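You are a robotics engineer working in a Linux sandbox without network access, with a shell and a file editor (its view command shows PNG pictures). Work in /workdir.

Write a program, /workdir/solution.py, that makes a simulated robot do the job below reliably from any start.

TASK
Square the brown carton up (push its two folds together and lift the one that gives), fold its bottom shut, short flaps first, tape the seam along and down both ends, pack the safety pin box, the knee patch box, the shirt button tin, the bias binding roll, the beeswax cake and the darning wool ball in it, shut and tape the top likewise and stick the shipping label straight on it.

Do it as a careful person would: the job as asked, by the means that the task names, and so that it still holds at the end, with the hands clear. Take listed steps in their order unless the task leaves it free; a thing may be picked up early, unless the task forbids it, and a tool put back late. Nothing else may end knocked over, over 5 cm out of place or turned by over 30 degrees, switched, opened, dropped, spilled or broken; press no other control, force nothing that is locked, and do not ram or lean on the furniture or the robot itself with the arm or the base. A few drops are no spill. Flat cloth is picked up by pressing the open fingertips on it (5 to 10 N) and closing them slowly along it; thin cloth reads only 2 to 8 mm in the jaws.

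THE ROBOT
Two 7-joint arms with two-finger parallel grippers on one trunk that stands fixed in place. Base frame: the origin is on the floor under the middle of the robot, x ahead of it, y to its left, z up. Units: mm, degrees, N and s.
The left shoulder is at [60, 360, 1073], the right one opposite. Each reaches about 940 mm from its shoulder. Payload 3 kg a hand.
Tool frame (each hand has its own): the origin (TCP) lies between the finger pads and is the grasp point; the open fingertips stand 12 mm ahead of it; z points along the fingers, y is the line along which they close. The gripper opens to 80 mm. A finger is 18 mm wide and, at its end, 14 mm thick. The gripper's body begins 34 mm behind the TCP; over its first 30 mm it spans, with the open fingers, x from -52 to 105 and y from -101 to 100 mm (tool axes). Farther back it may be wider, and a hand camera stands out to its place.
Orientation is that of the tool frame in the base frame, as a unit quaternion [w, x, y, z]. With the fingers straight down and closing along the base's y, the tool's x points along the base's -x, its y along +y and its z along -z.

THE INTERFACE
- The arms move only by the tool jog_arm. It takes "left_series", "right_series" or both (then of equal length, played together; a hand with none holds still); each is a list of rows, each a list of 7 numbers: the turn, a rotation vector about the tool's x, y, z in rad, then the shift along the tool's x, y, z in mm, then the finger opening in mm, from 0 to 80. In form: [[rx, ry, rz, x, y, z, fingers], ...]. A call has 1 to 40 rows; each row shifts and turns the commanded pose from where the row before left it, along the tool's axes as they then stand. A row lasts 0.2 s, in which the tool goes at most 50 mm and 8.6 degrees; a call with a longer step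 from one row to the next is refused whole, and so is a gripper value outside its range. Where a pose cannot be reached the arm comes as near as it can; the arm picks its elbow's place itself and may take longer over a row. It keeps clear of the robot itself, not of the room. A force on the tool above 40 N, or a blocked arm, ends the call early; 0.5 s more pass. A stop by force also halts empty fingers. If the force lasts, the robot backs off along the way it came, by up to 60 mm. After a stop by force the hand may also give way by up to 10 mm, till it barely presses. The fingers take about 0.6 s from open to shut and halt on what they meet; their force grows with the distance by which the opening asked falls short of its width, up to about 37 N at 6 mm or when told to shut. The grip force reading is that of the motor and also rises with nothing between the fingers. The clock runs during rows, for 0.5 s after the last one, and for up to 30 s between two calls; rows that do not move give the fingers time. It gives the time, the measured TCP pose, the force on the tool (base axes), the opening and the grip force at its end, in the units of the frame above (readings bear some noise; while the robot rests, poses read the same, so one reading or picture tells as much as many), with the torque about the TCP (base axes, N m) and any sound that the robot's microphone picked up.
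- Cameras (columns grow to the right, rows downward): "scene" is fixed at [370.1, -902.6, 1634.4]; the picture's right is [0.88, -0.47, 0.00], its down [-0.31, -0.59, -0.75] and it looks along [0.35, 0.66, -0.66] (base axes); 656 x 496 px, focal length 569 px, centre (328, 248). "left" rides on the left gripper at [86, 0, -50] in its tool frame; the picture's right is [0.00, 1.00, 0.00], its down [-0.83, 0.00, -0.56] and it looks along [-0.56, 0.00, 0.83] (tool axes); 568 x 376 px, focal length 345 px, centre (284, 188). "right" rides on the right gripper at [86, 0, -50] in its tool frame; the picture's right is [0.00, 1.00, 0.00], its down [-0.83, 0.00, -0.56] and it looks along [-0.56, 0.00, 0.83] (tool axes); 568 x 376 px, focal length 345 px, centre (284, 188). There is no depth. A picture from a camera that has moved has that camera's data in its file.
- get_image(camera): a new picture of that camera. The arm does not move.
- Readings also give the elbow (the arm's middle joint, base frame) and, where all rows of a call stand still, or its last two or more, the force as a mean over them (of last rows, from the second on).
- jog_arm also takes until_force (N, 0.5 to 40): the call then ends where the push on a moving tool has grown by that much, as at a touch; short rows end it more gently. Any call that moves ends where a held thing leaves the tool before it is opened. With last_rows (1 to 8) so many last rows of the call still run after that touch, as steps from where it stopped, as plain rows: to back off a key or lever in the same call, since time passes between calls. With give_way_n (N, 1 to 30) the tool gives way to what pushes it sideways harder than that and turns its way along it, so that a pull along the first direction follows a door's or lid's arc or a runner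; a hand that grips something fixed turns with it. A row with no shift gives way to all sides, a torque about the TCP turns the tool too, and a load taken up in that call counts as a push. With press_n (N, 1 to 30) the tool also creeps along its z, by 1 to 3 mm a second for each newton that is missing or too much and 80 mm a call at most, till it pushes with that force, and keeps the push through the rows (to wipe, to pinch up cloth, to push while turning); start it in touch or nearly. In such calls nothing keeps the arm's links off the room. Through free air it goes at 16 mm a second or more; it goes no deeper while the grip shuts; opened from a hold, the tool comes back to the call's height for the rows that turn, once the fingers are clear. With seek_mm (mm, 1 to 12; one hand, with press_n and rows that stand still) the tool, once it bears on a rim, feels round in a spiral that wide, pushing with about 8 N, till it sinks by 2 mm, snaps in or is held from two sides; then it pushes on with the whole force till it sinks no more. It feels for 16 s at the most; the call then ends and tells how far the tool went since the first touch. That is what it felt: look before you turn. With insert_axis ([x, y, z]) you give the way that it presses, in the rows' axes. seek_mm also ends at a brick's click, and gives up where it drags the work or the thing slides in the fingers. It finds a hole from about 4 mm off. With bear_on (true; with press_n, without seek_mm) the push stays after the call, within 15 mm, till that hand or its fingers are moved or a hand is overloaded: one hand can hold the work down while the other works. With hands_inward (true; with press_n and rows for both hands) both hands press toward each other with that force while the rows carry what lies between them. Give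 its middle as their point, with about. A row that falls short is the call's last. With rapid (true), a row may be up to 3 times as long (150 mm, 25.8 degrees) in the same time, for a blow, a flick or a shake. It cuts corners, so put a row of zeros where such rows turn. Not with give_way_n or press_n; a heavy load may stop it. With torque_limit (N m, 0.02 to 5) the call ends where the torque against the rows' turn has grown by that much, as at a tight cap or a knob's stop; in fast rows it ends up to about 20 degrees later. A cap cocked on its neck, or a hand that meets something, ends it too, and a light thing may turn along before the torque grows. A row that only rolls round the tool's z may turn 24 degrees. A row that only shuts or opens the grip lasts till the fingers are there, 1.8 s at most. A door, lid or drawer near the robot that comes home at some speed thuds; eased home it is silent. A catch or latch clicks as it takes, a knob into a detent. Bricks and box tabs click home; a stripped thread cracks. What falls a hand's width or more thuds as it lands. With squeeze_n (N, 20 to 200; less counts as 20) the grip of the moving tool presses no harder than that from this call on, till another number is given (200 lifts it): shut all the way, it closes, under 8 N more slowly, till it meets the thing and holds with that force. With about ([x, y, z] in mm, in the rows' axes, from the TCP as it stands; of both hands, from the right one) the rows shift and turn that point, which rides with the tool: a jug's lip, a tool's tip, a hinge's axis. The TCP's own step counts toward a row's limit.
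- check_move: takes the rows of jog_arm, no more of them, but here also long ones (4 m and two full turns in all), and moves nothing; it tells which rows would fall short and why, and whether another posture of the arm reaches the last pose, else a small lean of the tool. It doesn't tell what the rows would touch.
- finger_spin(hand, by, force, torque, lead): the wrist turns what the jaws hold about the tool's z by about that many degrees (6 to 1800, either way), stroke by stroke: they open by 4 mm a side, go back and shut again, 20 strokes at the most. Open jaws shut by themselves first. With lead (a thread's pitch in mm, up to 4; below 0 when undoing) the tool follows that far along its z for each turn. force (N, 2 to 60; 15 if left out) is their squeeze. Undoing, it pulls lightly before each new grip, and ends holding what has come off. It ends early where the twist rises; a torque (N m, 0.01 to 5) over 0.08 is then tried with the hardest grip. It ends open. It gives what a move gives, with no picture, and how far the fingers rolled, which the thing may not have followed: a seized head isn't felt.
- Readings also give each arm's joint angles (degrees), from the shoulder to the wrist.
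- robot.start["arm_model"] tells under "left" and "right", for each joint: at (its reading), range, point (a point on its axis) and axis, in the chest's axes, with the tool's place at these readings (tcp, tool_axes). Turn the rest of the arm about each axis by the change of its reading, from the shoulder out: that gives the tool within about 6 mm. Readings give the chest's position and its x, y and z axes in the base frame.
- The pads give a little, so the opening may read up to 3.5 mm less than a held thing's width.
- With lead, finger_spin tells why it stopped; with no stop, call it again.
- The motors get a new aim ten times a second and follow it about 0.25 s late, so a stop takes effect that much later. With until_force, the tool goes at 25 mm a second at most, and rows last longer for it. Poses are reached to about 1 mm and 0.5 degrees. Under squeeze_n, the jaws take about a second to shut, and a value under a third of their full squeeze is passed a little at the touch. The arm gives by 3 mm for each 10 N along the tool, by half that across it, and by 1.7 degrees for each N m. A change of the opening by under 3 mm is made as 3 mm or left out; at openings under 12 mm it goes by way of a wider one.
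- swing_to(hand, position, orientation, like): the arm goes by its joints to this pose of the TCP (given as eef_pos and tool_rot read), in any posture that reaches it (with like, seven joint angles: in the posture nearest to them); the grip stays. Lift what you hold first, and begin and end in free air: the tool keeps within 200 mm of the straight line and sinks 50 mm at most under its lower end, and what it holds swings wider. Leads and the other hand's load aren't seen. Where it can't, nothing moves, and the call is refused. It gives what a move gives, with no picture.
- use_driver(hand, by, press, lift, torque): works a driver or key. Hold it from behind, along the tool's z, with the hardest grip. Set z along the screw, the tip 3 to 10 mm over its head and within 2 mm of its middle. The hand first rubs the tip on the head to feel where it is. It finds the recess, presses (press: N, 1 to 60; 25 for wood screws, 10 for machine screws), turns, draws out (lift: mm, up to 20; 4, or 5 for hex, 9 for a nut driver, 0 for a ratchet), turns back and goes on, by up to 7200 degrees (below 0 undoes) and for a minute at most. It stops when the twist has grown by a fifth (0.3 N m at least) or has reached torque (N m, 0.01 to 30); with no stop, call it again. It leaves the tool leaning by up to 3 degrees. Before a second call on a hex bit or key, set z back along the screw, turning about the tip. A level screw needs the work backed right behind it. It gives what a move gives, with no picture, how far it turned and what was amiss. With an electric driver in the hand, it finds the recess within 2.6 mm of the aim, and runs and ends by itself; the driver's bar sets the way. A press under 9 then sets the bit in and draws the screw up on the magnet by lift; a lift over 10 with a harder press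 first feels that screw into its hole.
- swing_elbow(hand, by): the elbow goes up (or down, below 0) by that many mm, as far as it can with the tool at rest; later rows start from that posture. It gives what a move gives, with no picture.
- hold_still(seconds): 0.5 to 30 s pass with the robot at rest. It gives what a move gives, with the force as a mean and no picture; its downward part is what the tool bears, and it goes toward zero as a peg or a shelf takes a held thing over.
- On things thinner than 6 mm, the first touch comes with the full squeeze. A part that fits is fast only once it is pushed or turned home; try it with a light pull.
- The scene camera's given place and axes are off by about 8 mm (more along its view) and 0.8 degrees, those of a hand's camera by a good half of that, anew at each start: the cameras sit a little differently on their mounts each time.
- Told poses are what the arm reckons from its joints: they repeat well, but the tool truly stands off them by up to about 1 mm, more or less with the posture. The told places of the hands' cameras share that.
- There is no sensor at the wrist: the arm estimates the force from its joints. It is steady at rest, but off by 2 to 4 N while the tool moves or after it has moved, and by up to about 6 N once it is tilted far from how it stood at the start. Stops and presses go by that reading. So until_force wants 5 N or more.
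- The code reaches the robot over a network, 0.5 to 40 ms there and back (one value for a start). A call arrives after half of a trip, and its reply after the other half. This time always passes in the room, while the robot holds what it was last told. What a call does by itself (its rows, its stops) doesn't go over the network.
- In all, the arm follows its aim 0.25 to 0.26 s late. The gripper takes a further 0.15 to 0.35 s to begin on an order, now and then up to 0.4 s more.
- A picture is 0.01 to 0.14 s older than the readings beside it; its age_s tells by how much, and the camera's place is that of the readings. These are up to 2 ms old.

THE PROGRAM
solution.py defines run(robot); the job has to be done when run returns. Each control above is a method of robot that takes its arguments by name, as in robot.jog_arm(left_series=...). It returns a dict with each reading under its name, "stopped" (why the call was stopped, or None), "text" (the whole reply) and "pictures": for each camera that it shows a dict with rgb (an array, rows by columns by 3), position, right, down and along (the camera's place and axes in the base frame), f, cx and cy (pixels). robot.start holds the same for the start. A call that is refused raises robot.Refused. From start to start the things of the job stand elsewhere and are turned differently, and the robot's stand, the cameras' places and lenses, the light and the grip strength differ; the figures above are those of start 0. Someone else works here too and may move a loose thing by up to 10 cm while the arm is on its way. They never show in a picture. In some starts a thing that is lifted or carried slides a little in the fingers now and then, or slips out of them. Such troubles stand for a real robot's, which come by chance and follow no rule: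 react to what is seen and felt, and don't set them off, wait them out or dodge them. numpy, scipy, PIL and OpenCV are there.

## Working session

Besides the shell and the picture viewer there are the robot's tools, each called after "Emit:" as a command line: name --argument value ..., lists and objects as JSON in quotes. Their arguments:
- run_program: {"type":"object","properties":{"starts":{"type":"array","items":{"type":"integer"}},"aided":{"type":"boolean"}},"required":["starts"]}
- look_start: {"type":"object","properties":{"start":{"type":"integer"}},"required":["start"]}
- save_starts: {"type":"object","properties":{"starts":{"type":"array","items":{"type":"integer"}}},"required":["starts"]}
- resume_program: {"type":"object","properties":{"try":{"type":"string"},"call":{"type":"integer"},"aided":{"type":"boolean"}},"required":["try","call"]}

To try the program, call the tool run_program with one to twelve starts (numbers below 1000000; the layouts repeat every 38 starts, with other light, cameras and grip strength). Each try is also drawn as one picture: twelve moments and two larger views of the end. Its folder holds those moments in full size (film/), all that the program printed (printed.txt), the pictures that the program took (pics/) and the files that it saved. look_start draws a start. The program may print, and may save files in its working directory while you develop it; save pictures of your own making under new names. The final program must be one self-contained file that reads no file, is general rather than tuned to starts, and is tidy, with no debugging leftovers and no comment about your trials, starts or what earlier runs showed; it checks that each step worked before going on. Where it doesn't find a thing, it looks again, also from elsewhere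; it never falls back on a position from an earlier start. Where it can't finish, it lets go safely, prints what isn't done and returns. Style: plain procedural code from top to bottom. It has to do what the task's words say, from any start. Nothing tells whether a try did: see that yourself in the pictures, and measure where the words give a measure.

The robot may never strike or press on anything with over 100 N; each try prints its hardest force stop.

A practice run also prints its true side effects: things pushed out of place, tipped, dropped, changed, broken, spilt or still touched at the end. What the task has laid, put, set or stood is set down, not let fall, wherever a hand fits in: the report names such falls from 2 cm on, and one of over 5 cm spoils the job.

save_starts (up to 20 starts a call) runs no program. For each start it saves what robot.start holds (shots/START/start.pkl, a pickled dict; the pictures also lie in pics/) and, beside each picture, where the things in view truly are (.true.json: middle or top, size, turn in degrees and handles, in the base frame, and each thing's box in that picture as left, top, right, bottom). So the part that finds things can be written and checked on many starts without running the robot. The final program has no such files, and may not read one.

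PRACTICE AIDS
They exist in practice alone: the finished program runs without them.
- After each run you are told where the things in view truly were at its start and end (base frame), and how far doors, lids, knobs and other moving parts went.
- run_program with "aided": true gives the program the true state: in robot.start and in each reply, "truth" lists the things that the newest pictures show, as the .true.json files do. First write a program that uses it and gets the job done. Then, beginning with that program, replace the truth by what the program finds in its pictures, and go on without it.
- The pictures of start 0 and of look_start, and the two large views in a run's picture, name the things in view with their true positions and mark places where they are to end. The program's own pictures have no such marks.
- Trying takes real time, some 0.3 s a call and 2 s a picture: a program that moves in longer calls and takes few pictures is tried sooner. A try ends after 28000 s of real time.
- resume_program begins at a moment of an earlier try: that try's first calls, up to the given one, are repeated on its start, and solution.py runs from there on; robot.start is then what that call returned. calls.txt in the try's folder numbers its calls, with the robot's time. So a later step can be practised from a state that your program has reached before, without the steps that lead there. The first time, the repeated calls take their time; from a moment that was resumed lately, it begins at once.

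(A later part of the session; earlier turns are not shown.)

```bash
cd /workdir && ls && wc -l src/* dev/*.py | tail -80 && cat b.sh && cat src/a_core.py
```

```text
__pycache__
b.sh
crop.sh
dev
lg.sh
mk.sh
pics
runs
shots
solution.py
src
start0
two.sh
   262 src/a_core.py
   201 src/b_vision.py
    88 src/c_find.py
   524 src/d_job.py
    46 src/dev_log.py
    19 src/dev_survey.py
    36 dev/caps.py
    26 dev/colours.py
    46 dev/cross.py
    24 dev/cross2.py
    91 dev/dry.py
    19 dev/e1.py
    27 dev/e10.py
    22 dev/e11.py
    12 dev/e12.py
    20 dev/e13.py
    23 dev/e14.py
    23 dev/e15.py
    37 dev/e16.py
    42 dev/e17.py
    28 dev/e18.py
    23 dev/e19.py
    19 dev/e2.py
    21 dev/e20.py
    16 dev/e21.py
     9 dev/e22.py
    22 dev/e23.py
    21 dev/e24.py
    28 dev/e25.py
    19 dev/e26.py
    20 dev/e27.py
    19 dev/e28.py
    21 dev/e29.py
    18 dev/e3.py
    15 dev/e30.py
    19 dev/e31.py
    27 dev/e32.py
    23 dev/e33.py
    42 dev/e34.py
    37 dev/e35.py
    55 dev/e36.py
    71 dev/e37.py
    27 dev/e38.py
    37 dev/e39.py
    21 dev/e4.py
    25 dev/e40.py
     9 dev/e41.py
    29 dev/e42.py
    12 dev/e43.py
    16 dev/e44.py
    36 dev/e45.py
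    15 dev/e46.py
    19 dev/e47.py
    22 dev/e5.py
    20 dev/e6.py
    37 dev/e7.py
    41 dev/e8.py
    37 dev/e9.py
    29 dev/fit0.py
    25 dev/gapcalc.py
    66 dev/kin.py
    14 dev/lanes.py
    29 dev/layouts.py
   180 dev/lib0.py
    20 dev/lib1.py
     6 dev/mkedges.py
    15 dev/mont.py
    18 dev/plan_view.py
    24 dev/post.py
    10 dev/reach.py
    22 dev/th.py
    37 dev/tv.py
    15 dev/views.py
    29 dev/vis.py
  3103 total
#!/bin/bash
cd /workdir/src; cat "$@" > /workdir/solution.py; python3 -m py_compile /workdir/solution.py && echo built
"""Squares a flat carton up, shuts and tapes its bottom, packs it, shuts and tapes its top and labels it.

Units are mm, degrees and N. A pose is (position, rotation matrix) in the base frame, a waypoint is a pose
with an optional finger opening, and a place is (x, y, yaw) of a thing on the bench.
"""
import math

import cv2
import numpy as np
from scipy.ndimage import binary_fill_holes, map_coordinates
from scipy.optimize import least_squares
from scipy.spatial.transform import Rotation

X, Y, Z = np.eye(3)
HANDS = ("left", "right")
SIDE = {"left": 1, "right": -1}
BENCH = 880.0

TRAY_FLOOR = BENCH + 5
LABEL_LEVEL = BENCH + 75
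BOTTOM_HINGE, BOTTOM = BENCH + 163.5, BENCH + 168     # short flaps' creases and the shut face, bottom up
TOP_HINGE, TOP = BENCH + 91.5, BENCH + 95             # the same, upright

# Points and directions in the tool frame
TIP = np.array([0.0, 0.0, 12.0])
TIP_EDGE = np.array([-9.0, 0.0, 12.0])                # the fingertips' edge away from the camera
ROLLER = np.array([-185.5, -31.5, 14.5])              # the held tape gun's roller
CAMERA_AT = np.array([86.0, 0.0, -50.0])
CAMERA_ALONG = np.array([-0.563, 0.0, 0.8265])

ROUND = range(0, 360, 10)
ITEMS = {   # grips: the directions, in the item's axes, along which the fingers may lie, and its width between them
    "safety pin box": dict(height=22, stack=1, grips=[(0, 44), (90, 62), (180, 44), (270, 62)]),
    "knee patch box": dict(height=26, stack=-1, grips=[(0, 48), (90, 66), (180, 48), (270, 66)]),
    "shirt button tin": dict(height=24, stack=1, grips=[(yaw, 50) for yaw in ROUND]),
    "bias binding roll": dict(height=28, stack=-1, grips=[(yaw, 50) for yaw in ROUND]),
    "beeswax cake": dict(height=22, stack=-1, grips=[(yaw, 42) for yaw in range(30, 360, 60)]),
    "darning wool ball": dict(height=32, stack=1, grips=[(yaw, 52) for yaw in ROUND]),
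}

CELL = 4                                              # the map of the bench that pictures are laid on
MAP_X, MAP_Y = np.arange(300, 1040, CELL), np.arange(-800, 720, CELL)

state = {}


class Trouble(Exception):
    """A step did not work."""


def need(condition, otherwise):
    if not condition:
        raise Trouble(otherwise)


# ---------------------------------------------------------------- geometry

def sin(degrees):
    return math.sin(math.radians(degrees))


def cos(degrees):
    return math.cos(math.radians(degrees))


def vec(*numbers):
    return np.array(numbers, float)


def unit(v):
    return v / np.linalg.norm(v)


def heading(yaw):
    return vec(cos(yaw), sin(yaw), 0)


def yaw_of(v):
    return math.degrees(math.atan2(v[1], v[0]))


def wrap(angle, period=360):
    return (angle + period / 2) % period - period / 2


def turn(axis, degrees):
    return Rotation.from_rotvec(unit(axis) * math.radians(degrees)).as_matrix()


def spot(place, x, y, z):
    """The point at x, y in a place's own axes, at height z."""
    return vec(place[0], place[1], z) + heading(place[2]) * x + heading(place[2] + 90) * y


def sides(place):
    """A place's x and y axes. A carton's x runs across it, away from the robot, and its y along it, to the left."""
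    return heading(place[2]), heading(place[2] + 90)


def axes(z, x):
    """The tool's orientation with these z and x axes."""
    return np.column_stack([x, np.cross(z, x), z])


def lean(toward, degrees, camera=-1):
    """Fingers down and leaning toward a level direction, the camera on that side (1) or on the other (-1)."""
    return axes(toward * sin(degrees) - Z * cos(degrees), camera * (toward * cos(degrees) + Z * sin(degrees)))


def put(local, point, R, *opening):
    """The waypoint that puts a point of the tool frame at a point of the room."""
    return (point - R @ np.asarray(local, float), R, *opening)


def shifted(waypoint, by):
    return (waypoint[0] + by, *waypoint[1:])


def at_height(waypoint, z):
    return shifted(waypoint, Z * (z - waypoint[0][2]))


# ---------------------------------------------------------------- moving the arms

def begin(robot):
    state.clear()
    state.update(robot=robot, reading=robot.start, chest=np.array(robot.start["chest position"], float))
    state["model"] = {hand: {key: np.array(value, float) for key, value in robot.start["arm_model"][hand].items()}
                      for hand in HANDS}
    state["aim"] = {hand: pose(hand) for hand in HANDS}
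    state["opening"] = {hand: 80.0 for hand in HANDS}
    state["mount"] = {hand: np.zeros(6) for hand in HANDS}
    state.update(flaps=np.zeros(4), holding=None)


def pose(hand):
    w, x, y, z = state["reading"][hand + "_tool_rot"]
    return np.array(state["reading"][hand + "_eef_pos"], float), Rotation.from_quat([x, y, z, w]).as_matrix()


def aim(hand):
    return state["aim"][hand]


def force(hand):
    return np.array(state["reading"][hand + "_ft_force"], float)


def gap(hand):
    return state["reading"][hand + "_finger_gap"]


def joints(hand):
    return np.array(state["reading"][hand + "_joint angles"], float)


def heard(sound):
    return sound in state["sounds"]


def row_steps(ways, mm, deg):
    """Cuts the hands' ways into rows of at most mm and deg, keeping the hands in step from waypoint to waypoint."""
    steps = {hand: [(*aim(hand), state["opening"][hand])] for hand in ways}
    for i in range(max(map(len, ways.values()))):
        legs, count = {}, 1
        for hand, way in ways.items():
            p, R, opening = steps[hand][-1]
            goal = way[min(i, len(way) - 1)]
            spin = Rotation.from_matrix(R.T @ goal[1]).as_rotvec()
            legs[hand] = p, R, goal[0] - p, spin, goal[2] if len(goal) > 2 else opening
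            count = max(count, math.ceil(np.linalg.norm(goal[0] - p) / mm), math.ceil(np.degrees(np.linalg.norm(spin)) / deg))
        for hand, (p, R, shift, spin, opening) in legs.items():
            steps[hand] += [(p + shift * k / count, R @ Rotation.from_rotvec(spin * k / count).as_matrix(), opening)
                            for k in range(1, count + 1)]
    return steps


def move(left=None, right=None, mm=35.0, deg=7.0, **options):
    """Moves the hands through lists of waypoints. Returns False where until_force ended the move early."""
    steps = row_steps({hand: way for hand, way in zip(HANDS, (left, right)) if way}, mm, deg)
    state["sounds"] = ""
    for first in range(0, len(next(iter(steps.values()))) - 1, 40):
        series = {}
        for hand, way in steps.items():
            part = way[first:first + 41]
            series[hand + "_series"] = [
                [float(v) for v in (*Rotation.from_matrix(a[1].T @ b[1]).as_rotvec(), *(a[1].T @ (b[0] - a[0])), b[2])]
                for a, b in zip(part, part[1:])]
            state["aim"][hand], state["opening"][hand] = part[-1][:2], part[-1][2]
        reading = state["reading"] = state["robot"].jog_arm(**series, **options)
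        state["sounds"] += "".join(line for line in reading["text"].splitlines() if line.startswith("heard"))
        if reading["stopped"]:
            state["aim"] = {hand: pose(hand) for hand in HANDS}
            need("as was asked" in reading["stopped"], "a move was stopped: " + reading["stopped"])
            return False
        if "out of reach" in reading["text"]:
            state["aim"].update({hand: pose(hand) for hand in steps})
            raise Trouble("a pose was out of reach")
    return True


def fingers(hand, opening, **options):
    move(**{hand: [(*aim(hand), opening)] * (4 if opening else 1)}, **options)


def arm_shape(hand, angles):
    """Tool position, tool axes and the elbow's swing (inward from straight up) at these joint angles."""
    model = state["model"][hand]
    turns = Rotation.from_rotvec(model["axis"] * np.radians(angles - model["at"])[:, None]).as_matrix()
    R, shift, points = np.eye(3), state["chest"], []
    for joint_turn, point in zip(turns, model["point"]):
        points.append(R @ point + shift)
        R = R @ joint_turn
        shift = points[-1] - R @ point
    reach, upper_arm = unit(points[5] - points[1]), points[3] - points[1]
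    up = unit(Z - reach * reach[2])
    elbow = math.degrees(math.atan2(SIDE[hand] * upper_arm @ np.cross(reach, up), upper_arm @ up))
    return R @ model["tcp"] + shift, R @ model["tool_axes"].T, elbow


def posture(hand, goal, elbow, seeds=None):
    """Joint angles that reach a pose with the elbow near that swing and every joint clear of its stops."""
    low, high = state["model"][hand]["range"].T

    def miss(angles):
        p, R, swing_now = arm_shape(hand, angles)
        return np.r_[p - goal[0], 200 * Rotation.from_matrix(R.T @ goal[1]).as_rotvec(), wrap(swing_now - elbow) / 20,
                     (angles - (low + high) / 2) / 500]

    bearing = yaw_of(goal[0] - 200 * goal[1][:, 2] - vec(60, 360 * SIDE[hand], 0)) * -SIDE[hand]
    seeds = seeds or [vec(bearing, 15, 0, 95, twist, 70, roll) for twist in (-100, 0, 100) for roll in (-130, 40)]
    fits = [least_squares(miss, np.clip(seed, low + 11, high - 11), bounds=(low + 10, high - 10), ftol=1e-4, max_nfev=60)
            for seed in seeds]
    best = min(fits, key=lambda fit: fit.cost)
    need(np.linalg.norm(best.fun[:6]) < 2, "no posture reaches a pose")
    return best.x


def swing(hand, goal, elbow=0.0, seeds=None):
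    """Takes a hand through free air to a pose by its joints, in a chosen posture."""
    x, y, z, w = Rotation.from_matrix(goal[1]).as_quat()
    state["reading"] = state["robot"].swing_to(hand=hand, position=goal[0].tolist(), orientation=[w, x, y, z],
                                               like=posture(hand, goal, elbow, seeds).tolist())
    state["aim"][hand] = goal[:2]
    need(not state["reading"]["stopped"], "a swing was stopped")


def set_elbow(hand, elbow):
    """Swings the elbow round while the tool stays where it is."""
    now = arm_shape(hand, joints(hand))[2]
    for between in np.linspace(now, elbow, math.ceil(abs(elbow - now) / 35) + 1)[1:]:
        swing(hand, aim(hand), between, [joints(hand)])


def park(hand):
    swing(hand, (vec(420, 430 * SIDE[hand], 1230), lean(X, 0)))


def viewpoint(target, distance, R):
    """The pose with this orientation from which the hand's camera looks straight at a point."""
    return put(CAMERA_AT + CAMERA_ALONG * distance, target, R)
```

```bash
cd /workdir && cat src/b_vision.py
```

```text
# ---------------------------------------------------------------- shapes, as lists of convex parts

def block(xs, ys, zs):
    return np.array([(x, y, z) for x in xs for y in ys for z in zs], float)


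def prism(x, y, radii, zs, corners=24):
    return np.array([(x + r * sin(a), y + r * cos(a), z) for r, z in zip(radii, zs) for a in np.arange(corners) * 360 / corners])


def placed(parts, place):
    """Takes parts from a thing's own axes, with heights over the bench, into the room."""
    return [part @ turn(Z, place[2]).T + vec(place[0], place[1], BENCH) for part in parts]


def carton_parts(form, shear, flaps):
    """The carton's twelve panels. The flaps at the end that is worked on lean in by their angles: near, right, far, left."""
    side = vec(sin(shear), -cos(shear), 0) * 150.5
    corners = [vec(-75.25, 110, 0), vec(-75.25, -110, 0)]
    corners += [corner + side for corner in corners[::-1]]
    other_end = 0 if form in ("flat", "lying", "sleeve", "bottom up") else 90
    parts = []
    for i, angle in enumerate(flaps):
        a, b = corners[i], corners[(i + 1) % 4]
        run, half = unit(b - a), (46, 42)[i % 2]
        outside = np.cross(run, Z)
        parts.append([end + Z * z + outside * t for end in (a, b) for z in (-half, half) for t in (0, 3.5)])
        for up, bend in ((Z, angle), (-Z, other_end)):
            length, face = up * cos(bend) - outside * sin(bend), outside * cos(bend) + up * sin(bend)
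            parts.append([end + up * half + length * r + face * t for end in (a + run * 2.5, b - run * 2.5)
                          for r in (0, 75) for t in (0, 3.5)])
    parts = np.array(parts)
    if form in ("flat", "lying"):
        return parts[..., ::-1] * (-1, 1, 1) + (0, 75, 78.75)
    if form == "on its side":
        return parts[..., ::-1] * (-1, 1, 1) + (0, 0, 78.75)
    return parts + Z * (121 if other_end == 0 else 49.5)


GUN_ROLL, GUN_ROLLER = prism(36.6, 9.1, (54.8, 54.8), (5, 54)), prism(140.2, -50, (13, 13), (5, 53), 12)
GUN_FRAME = np.vstack([block([127], [-44], (5, 54)), block([70], [52], (5, 54)), block([0], [-39], (0, 5)), block([135], [-49], (0, 5))])
GUN_HANDLE = block((-154, -94, -34), (-29, -7), (11, 47))
THINGS = {   # colour, parts, and the angle after which the thing looks the same again
    "safety pin box": ("red", [block((-31, 31), (-22, 22), (5, 27))], 180),
    "knee patch box": ("green", [block((-33, 33), (-24, 24), (5, 31))], 180),
    "shirt button tin": ("blue", [prism(0, 0, (23.5, 25), (5, 29))], 1),
    "bias binding roll": ("pink", [prism(0, 0, (24, 24.5), (5, 33))], 1),
    "beeswax cake": ("yellow", [prism(0, 0, (24.5, 20.7), (5, 27), 6)], 60),
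    "darning wool ball": ("grey", [prism(0, 0, (20, 26.5, 26.5, 20), (5, 15, 27, 37))], 1),
    "tray": ("brown", [block((-150, 150), (-100, 100), (0, 14))], 180),
    "tape gun": ("brown or black", [GUN_ROLL, GUN_ROLLER, GUN_FRAME], 360),
    "label": ("white", [block((-57, 57), (-38, 38), (75, 75.2))], 180),
    "flat carton": ("brown", [block((-121, 121), (-185, 185), (0, 10))], 180),
}


# ---------------------------------------------------------------- seeing

def photo(hand):
    """A picture from a hand's camera, with a mask for each colour that matters."""
    view = {key: np.asarray(value) for key, value in state["robot"].get_image(camera=hand)["pictures"][hand].items()}
    return coloured({**view, "hand": hand}, gap(hand))


def coloured(view, opening):
    smooth = cv2.GaussianBlur(view["rgb"].astype(np.float32) / 255, (0, 0), 0.7)
    hue, strength, light = cv2.split(cv2.cvtColor(smooth, cv2.COLOR_RGB2HSV))
    hue = (hue + 60) % 360 - 60
    rows, columns = np.indices(hue.shape)
    clear = (rows < 268) | (np.abs(columns - view["cx"]) < opening * 1.7 - 40)

    def tint(low, high, least):
        return (hue > low) & (hue < high) & (strength > least)

    bench = tint(135, 205, 0.09) & clear
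    light /= np.median(light[bench]) if bench.sum() > 2000 else 0.6
    def solid(mask):
        return binary_fill_holes(cv2.morphologyEx(mask.astype(np.uint8), cv2.MORPH_CLOSE, np.ones((5, 5))))

    masks = {"bench": bench, "brown": tint(0, 75, 0.12), "dark": light < 0.45, "grey": (strength < 0.22) & (light < 1.1),
             "red": solid(tint(-8, 14, 0.28)), "green": solid(tint(75, 146, 0.13)), "blue": solid(tint(205, 250, 0.3)),
             "pink": solid(tint(-55, -8, 0.13)), "yellow": solid(tint(33, 62, 0.64 - (hue - 35) / 60)),
             "white": solid((strength < 0.15) & (light > 0.95))}
    masks["brown or black"] = masks["brown"] | masks["dark"]
    return {**view, "clear": clear, "masks": {name: mask & clear for name, mask in masks.items()}}


def project(view, points, mount=None):
    """Pixels of points in the room. mount is how far the camera is shifted (mm) and turned (degrees) on its hand."""
    mount = state["mount"][view["hand"]] if mount is None else mount
    seen = (points - view["position"]) @ np.column_stack([view["right"], view["down"], view["along"]]) - mount[:3]
    seen = seen - np.cross(np.radians(mount[3:]), seen)
    return seen[..., :2] / np.maximum(seen[..., 2:], 20) * view["f"] + (view["cx"] - 0.5, view["cy"] - 0.5)


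def read(mask, pixels):
    return map_coordinates(mask.astype(np.float32), [pixels[..., 1], pixels[..., 0]], order=1)


def top_view(views, colour, height):
    """A map of the bench at a height: 1 where the pictures show the colour, -1 where they show another, else 0."""
    cells = np.dstack([*np.meshgrid(MAP_X, MAP_Y, indexing="ij"), np.full((len(MAP_X), len(MAP_Y)), BENCH + height)])
    pixels = [project(view, cells) for view in views]
    seen = sum(read(view["clear"], at) for view, at in zip(views, pixels))
    shown = sum(read(view["masks"][colour], at) for view, at in zip(views, pixels))
    return ((2 * shown - seen) / np.maximum(seen, 1)).astype(np.float32)


def best_match(name, views):
    """The place at which a thing's footprint best fits its colour, with none of that colour round it."""
    colour, parts, period = THINGS[name]
    chart = top_view(views, colour, parts[0][:, 2].max() - 4)
    half = int(np.linalg.norm(np.vstack(parts)[:, :2], axis=1).max() / CELL) + 6
    matches = []
    for yaw in np.arange(0, period, 6):
        inside = np.zeros((2 * half + 1,) * 2, np.uint8)
        for part in placed(parts, (0, 0, yaw)):
            cv2.fillConvexPoly(inside, cv2.convexHull(np.round(part[:, 1::-1] / CELL + half).astype(np.int32)), 1)
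        rim = inside - cv2.erode(inside, np.ones((7, 7)))
        around = cv2.dilate(inside, np.ones((7, 7))) - inside
        fit = cv2.filter2D(chart, -1, (rim / rim.sum() - around / around.sum()).astype(np.float32), borderType=cv2.BORDER_CONSTANT)
        i, j = np.unravel_index(fit.argmax(), fit.shape)
        matches.append((fit[i, j], MAP_X[i], MAP_Y[j], yaw))
    return vec(*max(matches)[1:])


def silhouette(view, parts):
    """Points on the outline that the parts make in a picture, as weights of their corners, and the outward normals."""
    pixels = [project(view, part) for part in parts]
    cover = np.zeros(view["clear"].shape, np.uint8)
    first, edges = 0, []
    for corners in pixels:
        hull = cv2.convexHull(corners.astype(np.float32), returnPoints=False).ravel()
        cv2.fillConvexPoly(cover, np.round(corners[hull] * 16).astype(np.int32), 1, shift=4)
        for a, b in zip(hull, np.roll(hull, -1)):
            step = corners[b] - corners[a]
            count = min(100, round(np.linalg.norm(step) / 5))
            edges += [(first + a, first + b, (k + 0.5) / count, *unit(vec(step[1], -step[0]))) for k in range(count)]
        first += len(corners)
    edges = np.array(edges).reshape(-1, 5)
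    weights = np.zeros((len(edges), first))
    for end, share in ((0, 1 - edges[:, 2]), (1, edges[:, 2])):
        weights[np.arange(len(edges)), edges[:, end].astype(int)] = share
    points, normals = project(view, weights @ np.vstack(parts)), edges[:, 3:]
    keep = (read(cover, points + 2.5 * normals) < 0.1) & (read(view["clear"], points) > 0.9)
    return weights[keep], normals[keep], points[keep]


def edge_offsets(view, colour, points, normals, reach):
    """How far along each normal the picture passes from the colour to its background; NaN where it does not."""
    steps = np.arange(-reach - 2, reach + 2.1, 0.5)
    pixels = points[:, None] + normals[:, None] * steps[:, None]
    inside = read(view["masks"][colour], pixels)
    outside = read(view["masks"]["bench"] if "brown" in colour else view["clear"] & ~view["masks"][colour], pixels)
    border = (outside[:, 4:-5] < 0.5) & (outside[:, 5:-4] >= 0.5) & (inside[:, :-9] > 0.5) & (outside[:, 9:] > 0.5)
    offsets = np.where(border, steps[4:-5] + 0.25, 1e3)
    nearest = offsets[np.arange(len(points)), np.abs(offsets).argmin(axis=1)]
    return np.where(nearest < 1e3, nearest, np.nan)


def fit_shape(shape, colour, guess, spread, views, calibrate=False):
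    """Adjusts a shape's numbers till its outline lies on the pictures' edges. Returns them and the share that then does.

    With calibrate, the cameras' mounts are adjusted along with them."""
    count = len(guess)
    start = np.r_[guess, 0, np.zeros(12 * calibrate)]
    spread = np.r_[spread, 0.5, np.tile([3, 3, 3, 0.35, 0.35, 0.35], 2 * calibrate)]
    x = start
    for reach in (30, 20, 12, 6, 3, 3):
        parts, targets, total, close = shape(x[:count]), [], 0, 0
        for view in views:
            weights, normals, points = silhouette(view, parts)
            offsets = edge_offsets(view, colour, points, normals, reach)
            found = np.isfinite(offsets)
            targets.append((view, weights[found], normals[found], points[found] + normals[found] * offsets[found, None]))
            total, close = total + len(points), close + np.sum(np.abs(offsets[found] - x[count]) < 2)

        def misses(numbers):
            corners = np.vstack(shape(numbers[:count]))
            mounts = dict(zip(HANDS, numbers[count + 1:].reshape(-1, 6)))
            return np.concatenate([np.sum((project(view, weights @ corners, mounts.get(view["hand"])) - target) * normals, axis=1)
                                   + numbers[count] for view, weights, normals, target in targets])

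        for _ in range(3):
            miss = misses(x)
            slope = np.column_stack([(misses(x + step) - miss) * 100 for step in np.diag(spread) / 100])
            trust = 0.25 / (1 + (miss / (reach / 3)) ** 2)
            x = x - spread * np.linalg.solve(slope.T * trust @ slope + np.eye(len(x)), slope.T @ (trust * miss) + (x - start) / spread)
        if calibrate:
            state["mount"] = dict(zip(HANDS, x[count + 1:].reshape(2, 6)))
    return x[:count], close / max(total, 20)


def find_in(name, views):
    """A thing's place as these pictures show it, or None."""
    colour, parts, period = THINGS[name]
    spread = (10, 10, 8 if period > 1 else 0.01)
    place, share = fit_shape(lambda x: placed(parts, x), colour, best_match(name, views), spread, views)
    return vec(*place[:2], wrap(place[2], period)) if share > 0.45 else None
```

```bash
cd /workdir && cat src/c_find.py src/dev_log.py
```

```text
# ---------------------------------------------------------------- finding things

def look_down(hand, x, y):
    swing(hand, viewpoint(vec(np.clip(x, 520, 780), y, BENCH), 480, lean(X, 34, 1)))
    return photo(hand)


def search(name, hand, near):
    """Looks for a thing from several places above the bench."""
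    for dx, dy in ((0, 0), (-150, 0), (150, 0), (0, 180), (0, -180)):
        place = find_in(name, [look_down(hand, near[0] + dx, near[1] + dy)])
        if place is not None:
            return place
    raise Trouble(f"the {name} was not found")


def find_again(name, hand):
    """Looks at a thing from where the hand is, and from above if it is not seen there."""
    place = find_in(name, [photo(hand)])
    state[name] = search(name, hand, state[name]) if place is None else place
    return state[name]


def slots_first(flat, views):
    """The flat carton's place, turned so that the slots in its upper layer lie left of its middle."""
    def darkness(y):
        lines = [placed([block((*range(-110, -54, 5), *range(55, 111, 5)), [y + off], [11])], flat)[0] for off in range(-8, 9)]
        return max(sum(read(view["masks"]["dark"], project(view, line)).sum() for view in views) for line in lines)

    return vec(*flat[:2], wrap(flat[2] + (0 if darkness(35) > darkness(-35) else 180)))


def survey():
    """Finds everything on the bench, and how each camera sits on its hand. Returns the flat carton's place."""
    views = []
    for hand, y in (("right", -420), ("left", 290)):
        views += [look_down(hand, x, y) for x in (760, 560)]
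        park(hand)
    state["edge"] = MAP_X[np.argmax((top_view(views, "bench", 0) > 0).sum(axis=1) > 25)]
    flat = find_in("flat carton", views)
    if flat is None:
        flat = search("flat carton", "left", (640, -50))
    for hand in HANDS:
        for R in (lean(X, 34, 1), lean(-Y * SIDE[hand], 10), lean(X, 0)):
            swing(hand, viewpoint(spot(flat, 0, 0, BENCH), 420, R))
            views.append(photo(hand))
        park(hand)
    flat, _, share = fit_carton(slots_first(flat, views[4:]), "flat", views[4:], calibrate=True)
    need(share > 0.5, "the flat carton was not made out")
    for name, hand, near in [("tray", "left", (700, 280)), ("tape gun", "right", (660, -370)), ("label", "right", (600, -530)),
                             *[(item, "left", (700, 280)) for item in ITEMS]]:
        state[name] = find_in(name, views[:4])
        if state[name] is None:
            state[name] = search(name, hand, near)
            park(hand)
    return flat


def fit_carton(place, form, views, calibrate=False):
    """The carton's place and its walls' angle, and the share of its outline that fits. Open flaps' angles are kept."""
    shear, give = {"flat": (2, 0.5), "lying": (32, 12), "sleeve": (32, 12)}.get(form, (90, 2))
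    flaps, flap_give = {"open": (state["flaps"], 15), "bottom up": (88, 4), "shut": (88, 4)}.get(form, (0, 3))
    x, share = fit_shape(lambda x: placed(carton_parts(form, x[3], x[4:]), x), "brown", np.r_[place, shear, np.zeros(4) + flaps],
                         (12, 12, 6, give, *[flap_give] * 4), views, calibrate)
    if form == "open" and share > 0.6:
        state["flaps"] = x[4:]
    return x[:3], x[3], share


def find_carton(guess, form, hands):
    """Looks at the carton from where the hands are. Returns its place and its walls' angle."""
    views = [photo(hand) for hand in hands]
    place, shear, share = fit_carton(guess, form, views)
    if share < 0.6:
        others = [fit_carton(guess + (dx, dy, 0), form, views) for dx in range(-90, 91, 45) for dy in range(-90, 91, 45)]
        place, shear, share = max(others, key=lambda fit: fit[2])
    need(share > 0.4, f"the carton was not found {form}")
    return place, shear


def look_at_carton(guess, form, hands):
    """Looks at the standing carton from the corners on the robot's side."""
    middle = spot(guess, 0, -60 if form == "sleeve" else 0, BENCH + (100 if form in ("sleeve", "bottom up") else 50))
    for hand in hands[::-1]:
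        swing(hand, viewpoint(middle, 430, lean(heading(-50 * SIDE[hand]), 10)))
    return find_carton(guess, form, hands)

# ======== dev only
import pickle, os
def log(*a):
    with open("log.txt", "a") as f: print(*a, file=f)
DEV = {"n": 0, "views": [], "truth": {}, "marks": {}}
def _truth(r):
    t = r.get("truth") or []
    if isinstance(t, dict): t = t.get("things", t)
    return {x["name"]: x for x in t}
def _carton(T):
    c = T.get("brown carton"); s = f" C{[round(v) for v in c['centre']]}/{c['yaw']:.0f}/{c['tilt']} " if c else " "
    for n, t in sorted(T.items()):
        if "now" in t and "carton" in n and 3 < abs(t["now"]) and abs(t["now"] - 90) > 3: s += "".join(w[0] for w in n.split()[2:]).upper().replace("F", "F") + ("k" if "back" in n else "") + f"={t['now']:.0f} "
    return s
class Spy:
    def __init__(self, robot): self.r = robot; self.start = robot.start; self.Refused = robot.Refused; DEV["truth"].update(_truth(robot.start))
    def __getattr__(self, name):
        def call(**kw):
            import sys
            f = sys._getframe(1); who = []
            while f:
                if f.f_code.co_name not in ("move", "swing", "fingers", "photo", "<lambda>", "<listcomp>"): who.append(f"{f.f_code.co_name}:{f.f_lineno}")
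                f = f.f_back
            try: r = getattr(self.r, name)(**kw)
            except self.Refused as err:
                log(f"[{DEV['n']}] {who[0]} {name} REFUSED {str(err)[:300]}"); raise
            DEV["n"] += 1; T = _truth(r); DEV["truth"].update(T); DEV["last"] = T
            if name == "get_image":
                pic = dict(r["pictures"][kw["camera"]]); pic["png"] = cv2.imencode(".png", np.asarray(pic.pop("rgb"))[..., ::-1])[1].tobytes()
                rd = {k: v for k, v in r.items() if k not in ("pictures", "truth")}
                os.makedirs("views", exist_ok=True)
                pickle.dump(dict(pic=pic, hand=kw["camera"], truth=T, known=dict(DEV["truth"]), reading=rd, who=who[:4], n=DEV["n"]), open(f"views/{DEV['n']:03d}.pkl", "wb"))
                log(f"[{DEV['n']}] {who[0]} photo {kw['camera']}" + _carton(T)); return r
            if name == "check_move": return r
            s = f"[{DEV['n']}] {who[0]} {name[:3]} t={r['time_s']:.0f}"
            for h in HANDS:
                p = r[h + "_eef_pos"]; F = r[h + "_ft_force"]
                if h + "_series" in kw or kw.get("hand") == h or np.linalg.norm(F) > 5.5:
                    s += f" |{h[0]} {p[0]:.0f},{p[1]:.0f},{p[2]:.1f} F={F[0]:.1f},{F[1]:.1f},{F[2]:.1f} g={r[h + '_finger_gap']}"
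            if name == "swing_to": s += " q=" + ",".join(f"{v:.0f}" for v in r[kw["hand"] + "_joint angles"])
            for l in r["text"].split("\n"):
                k = l.split(":")[0]
                if not (k.startswith(("left_", "right_", "chest", "time_s", "stops so far")) or "joints allow" in k): s += " <" + l[:200].split("; the commanded pose")[0] + ">"
            log(s + (_carton(T) if T else "")); return r
        return call
```

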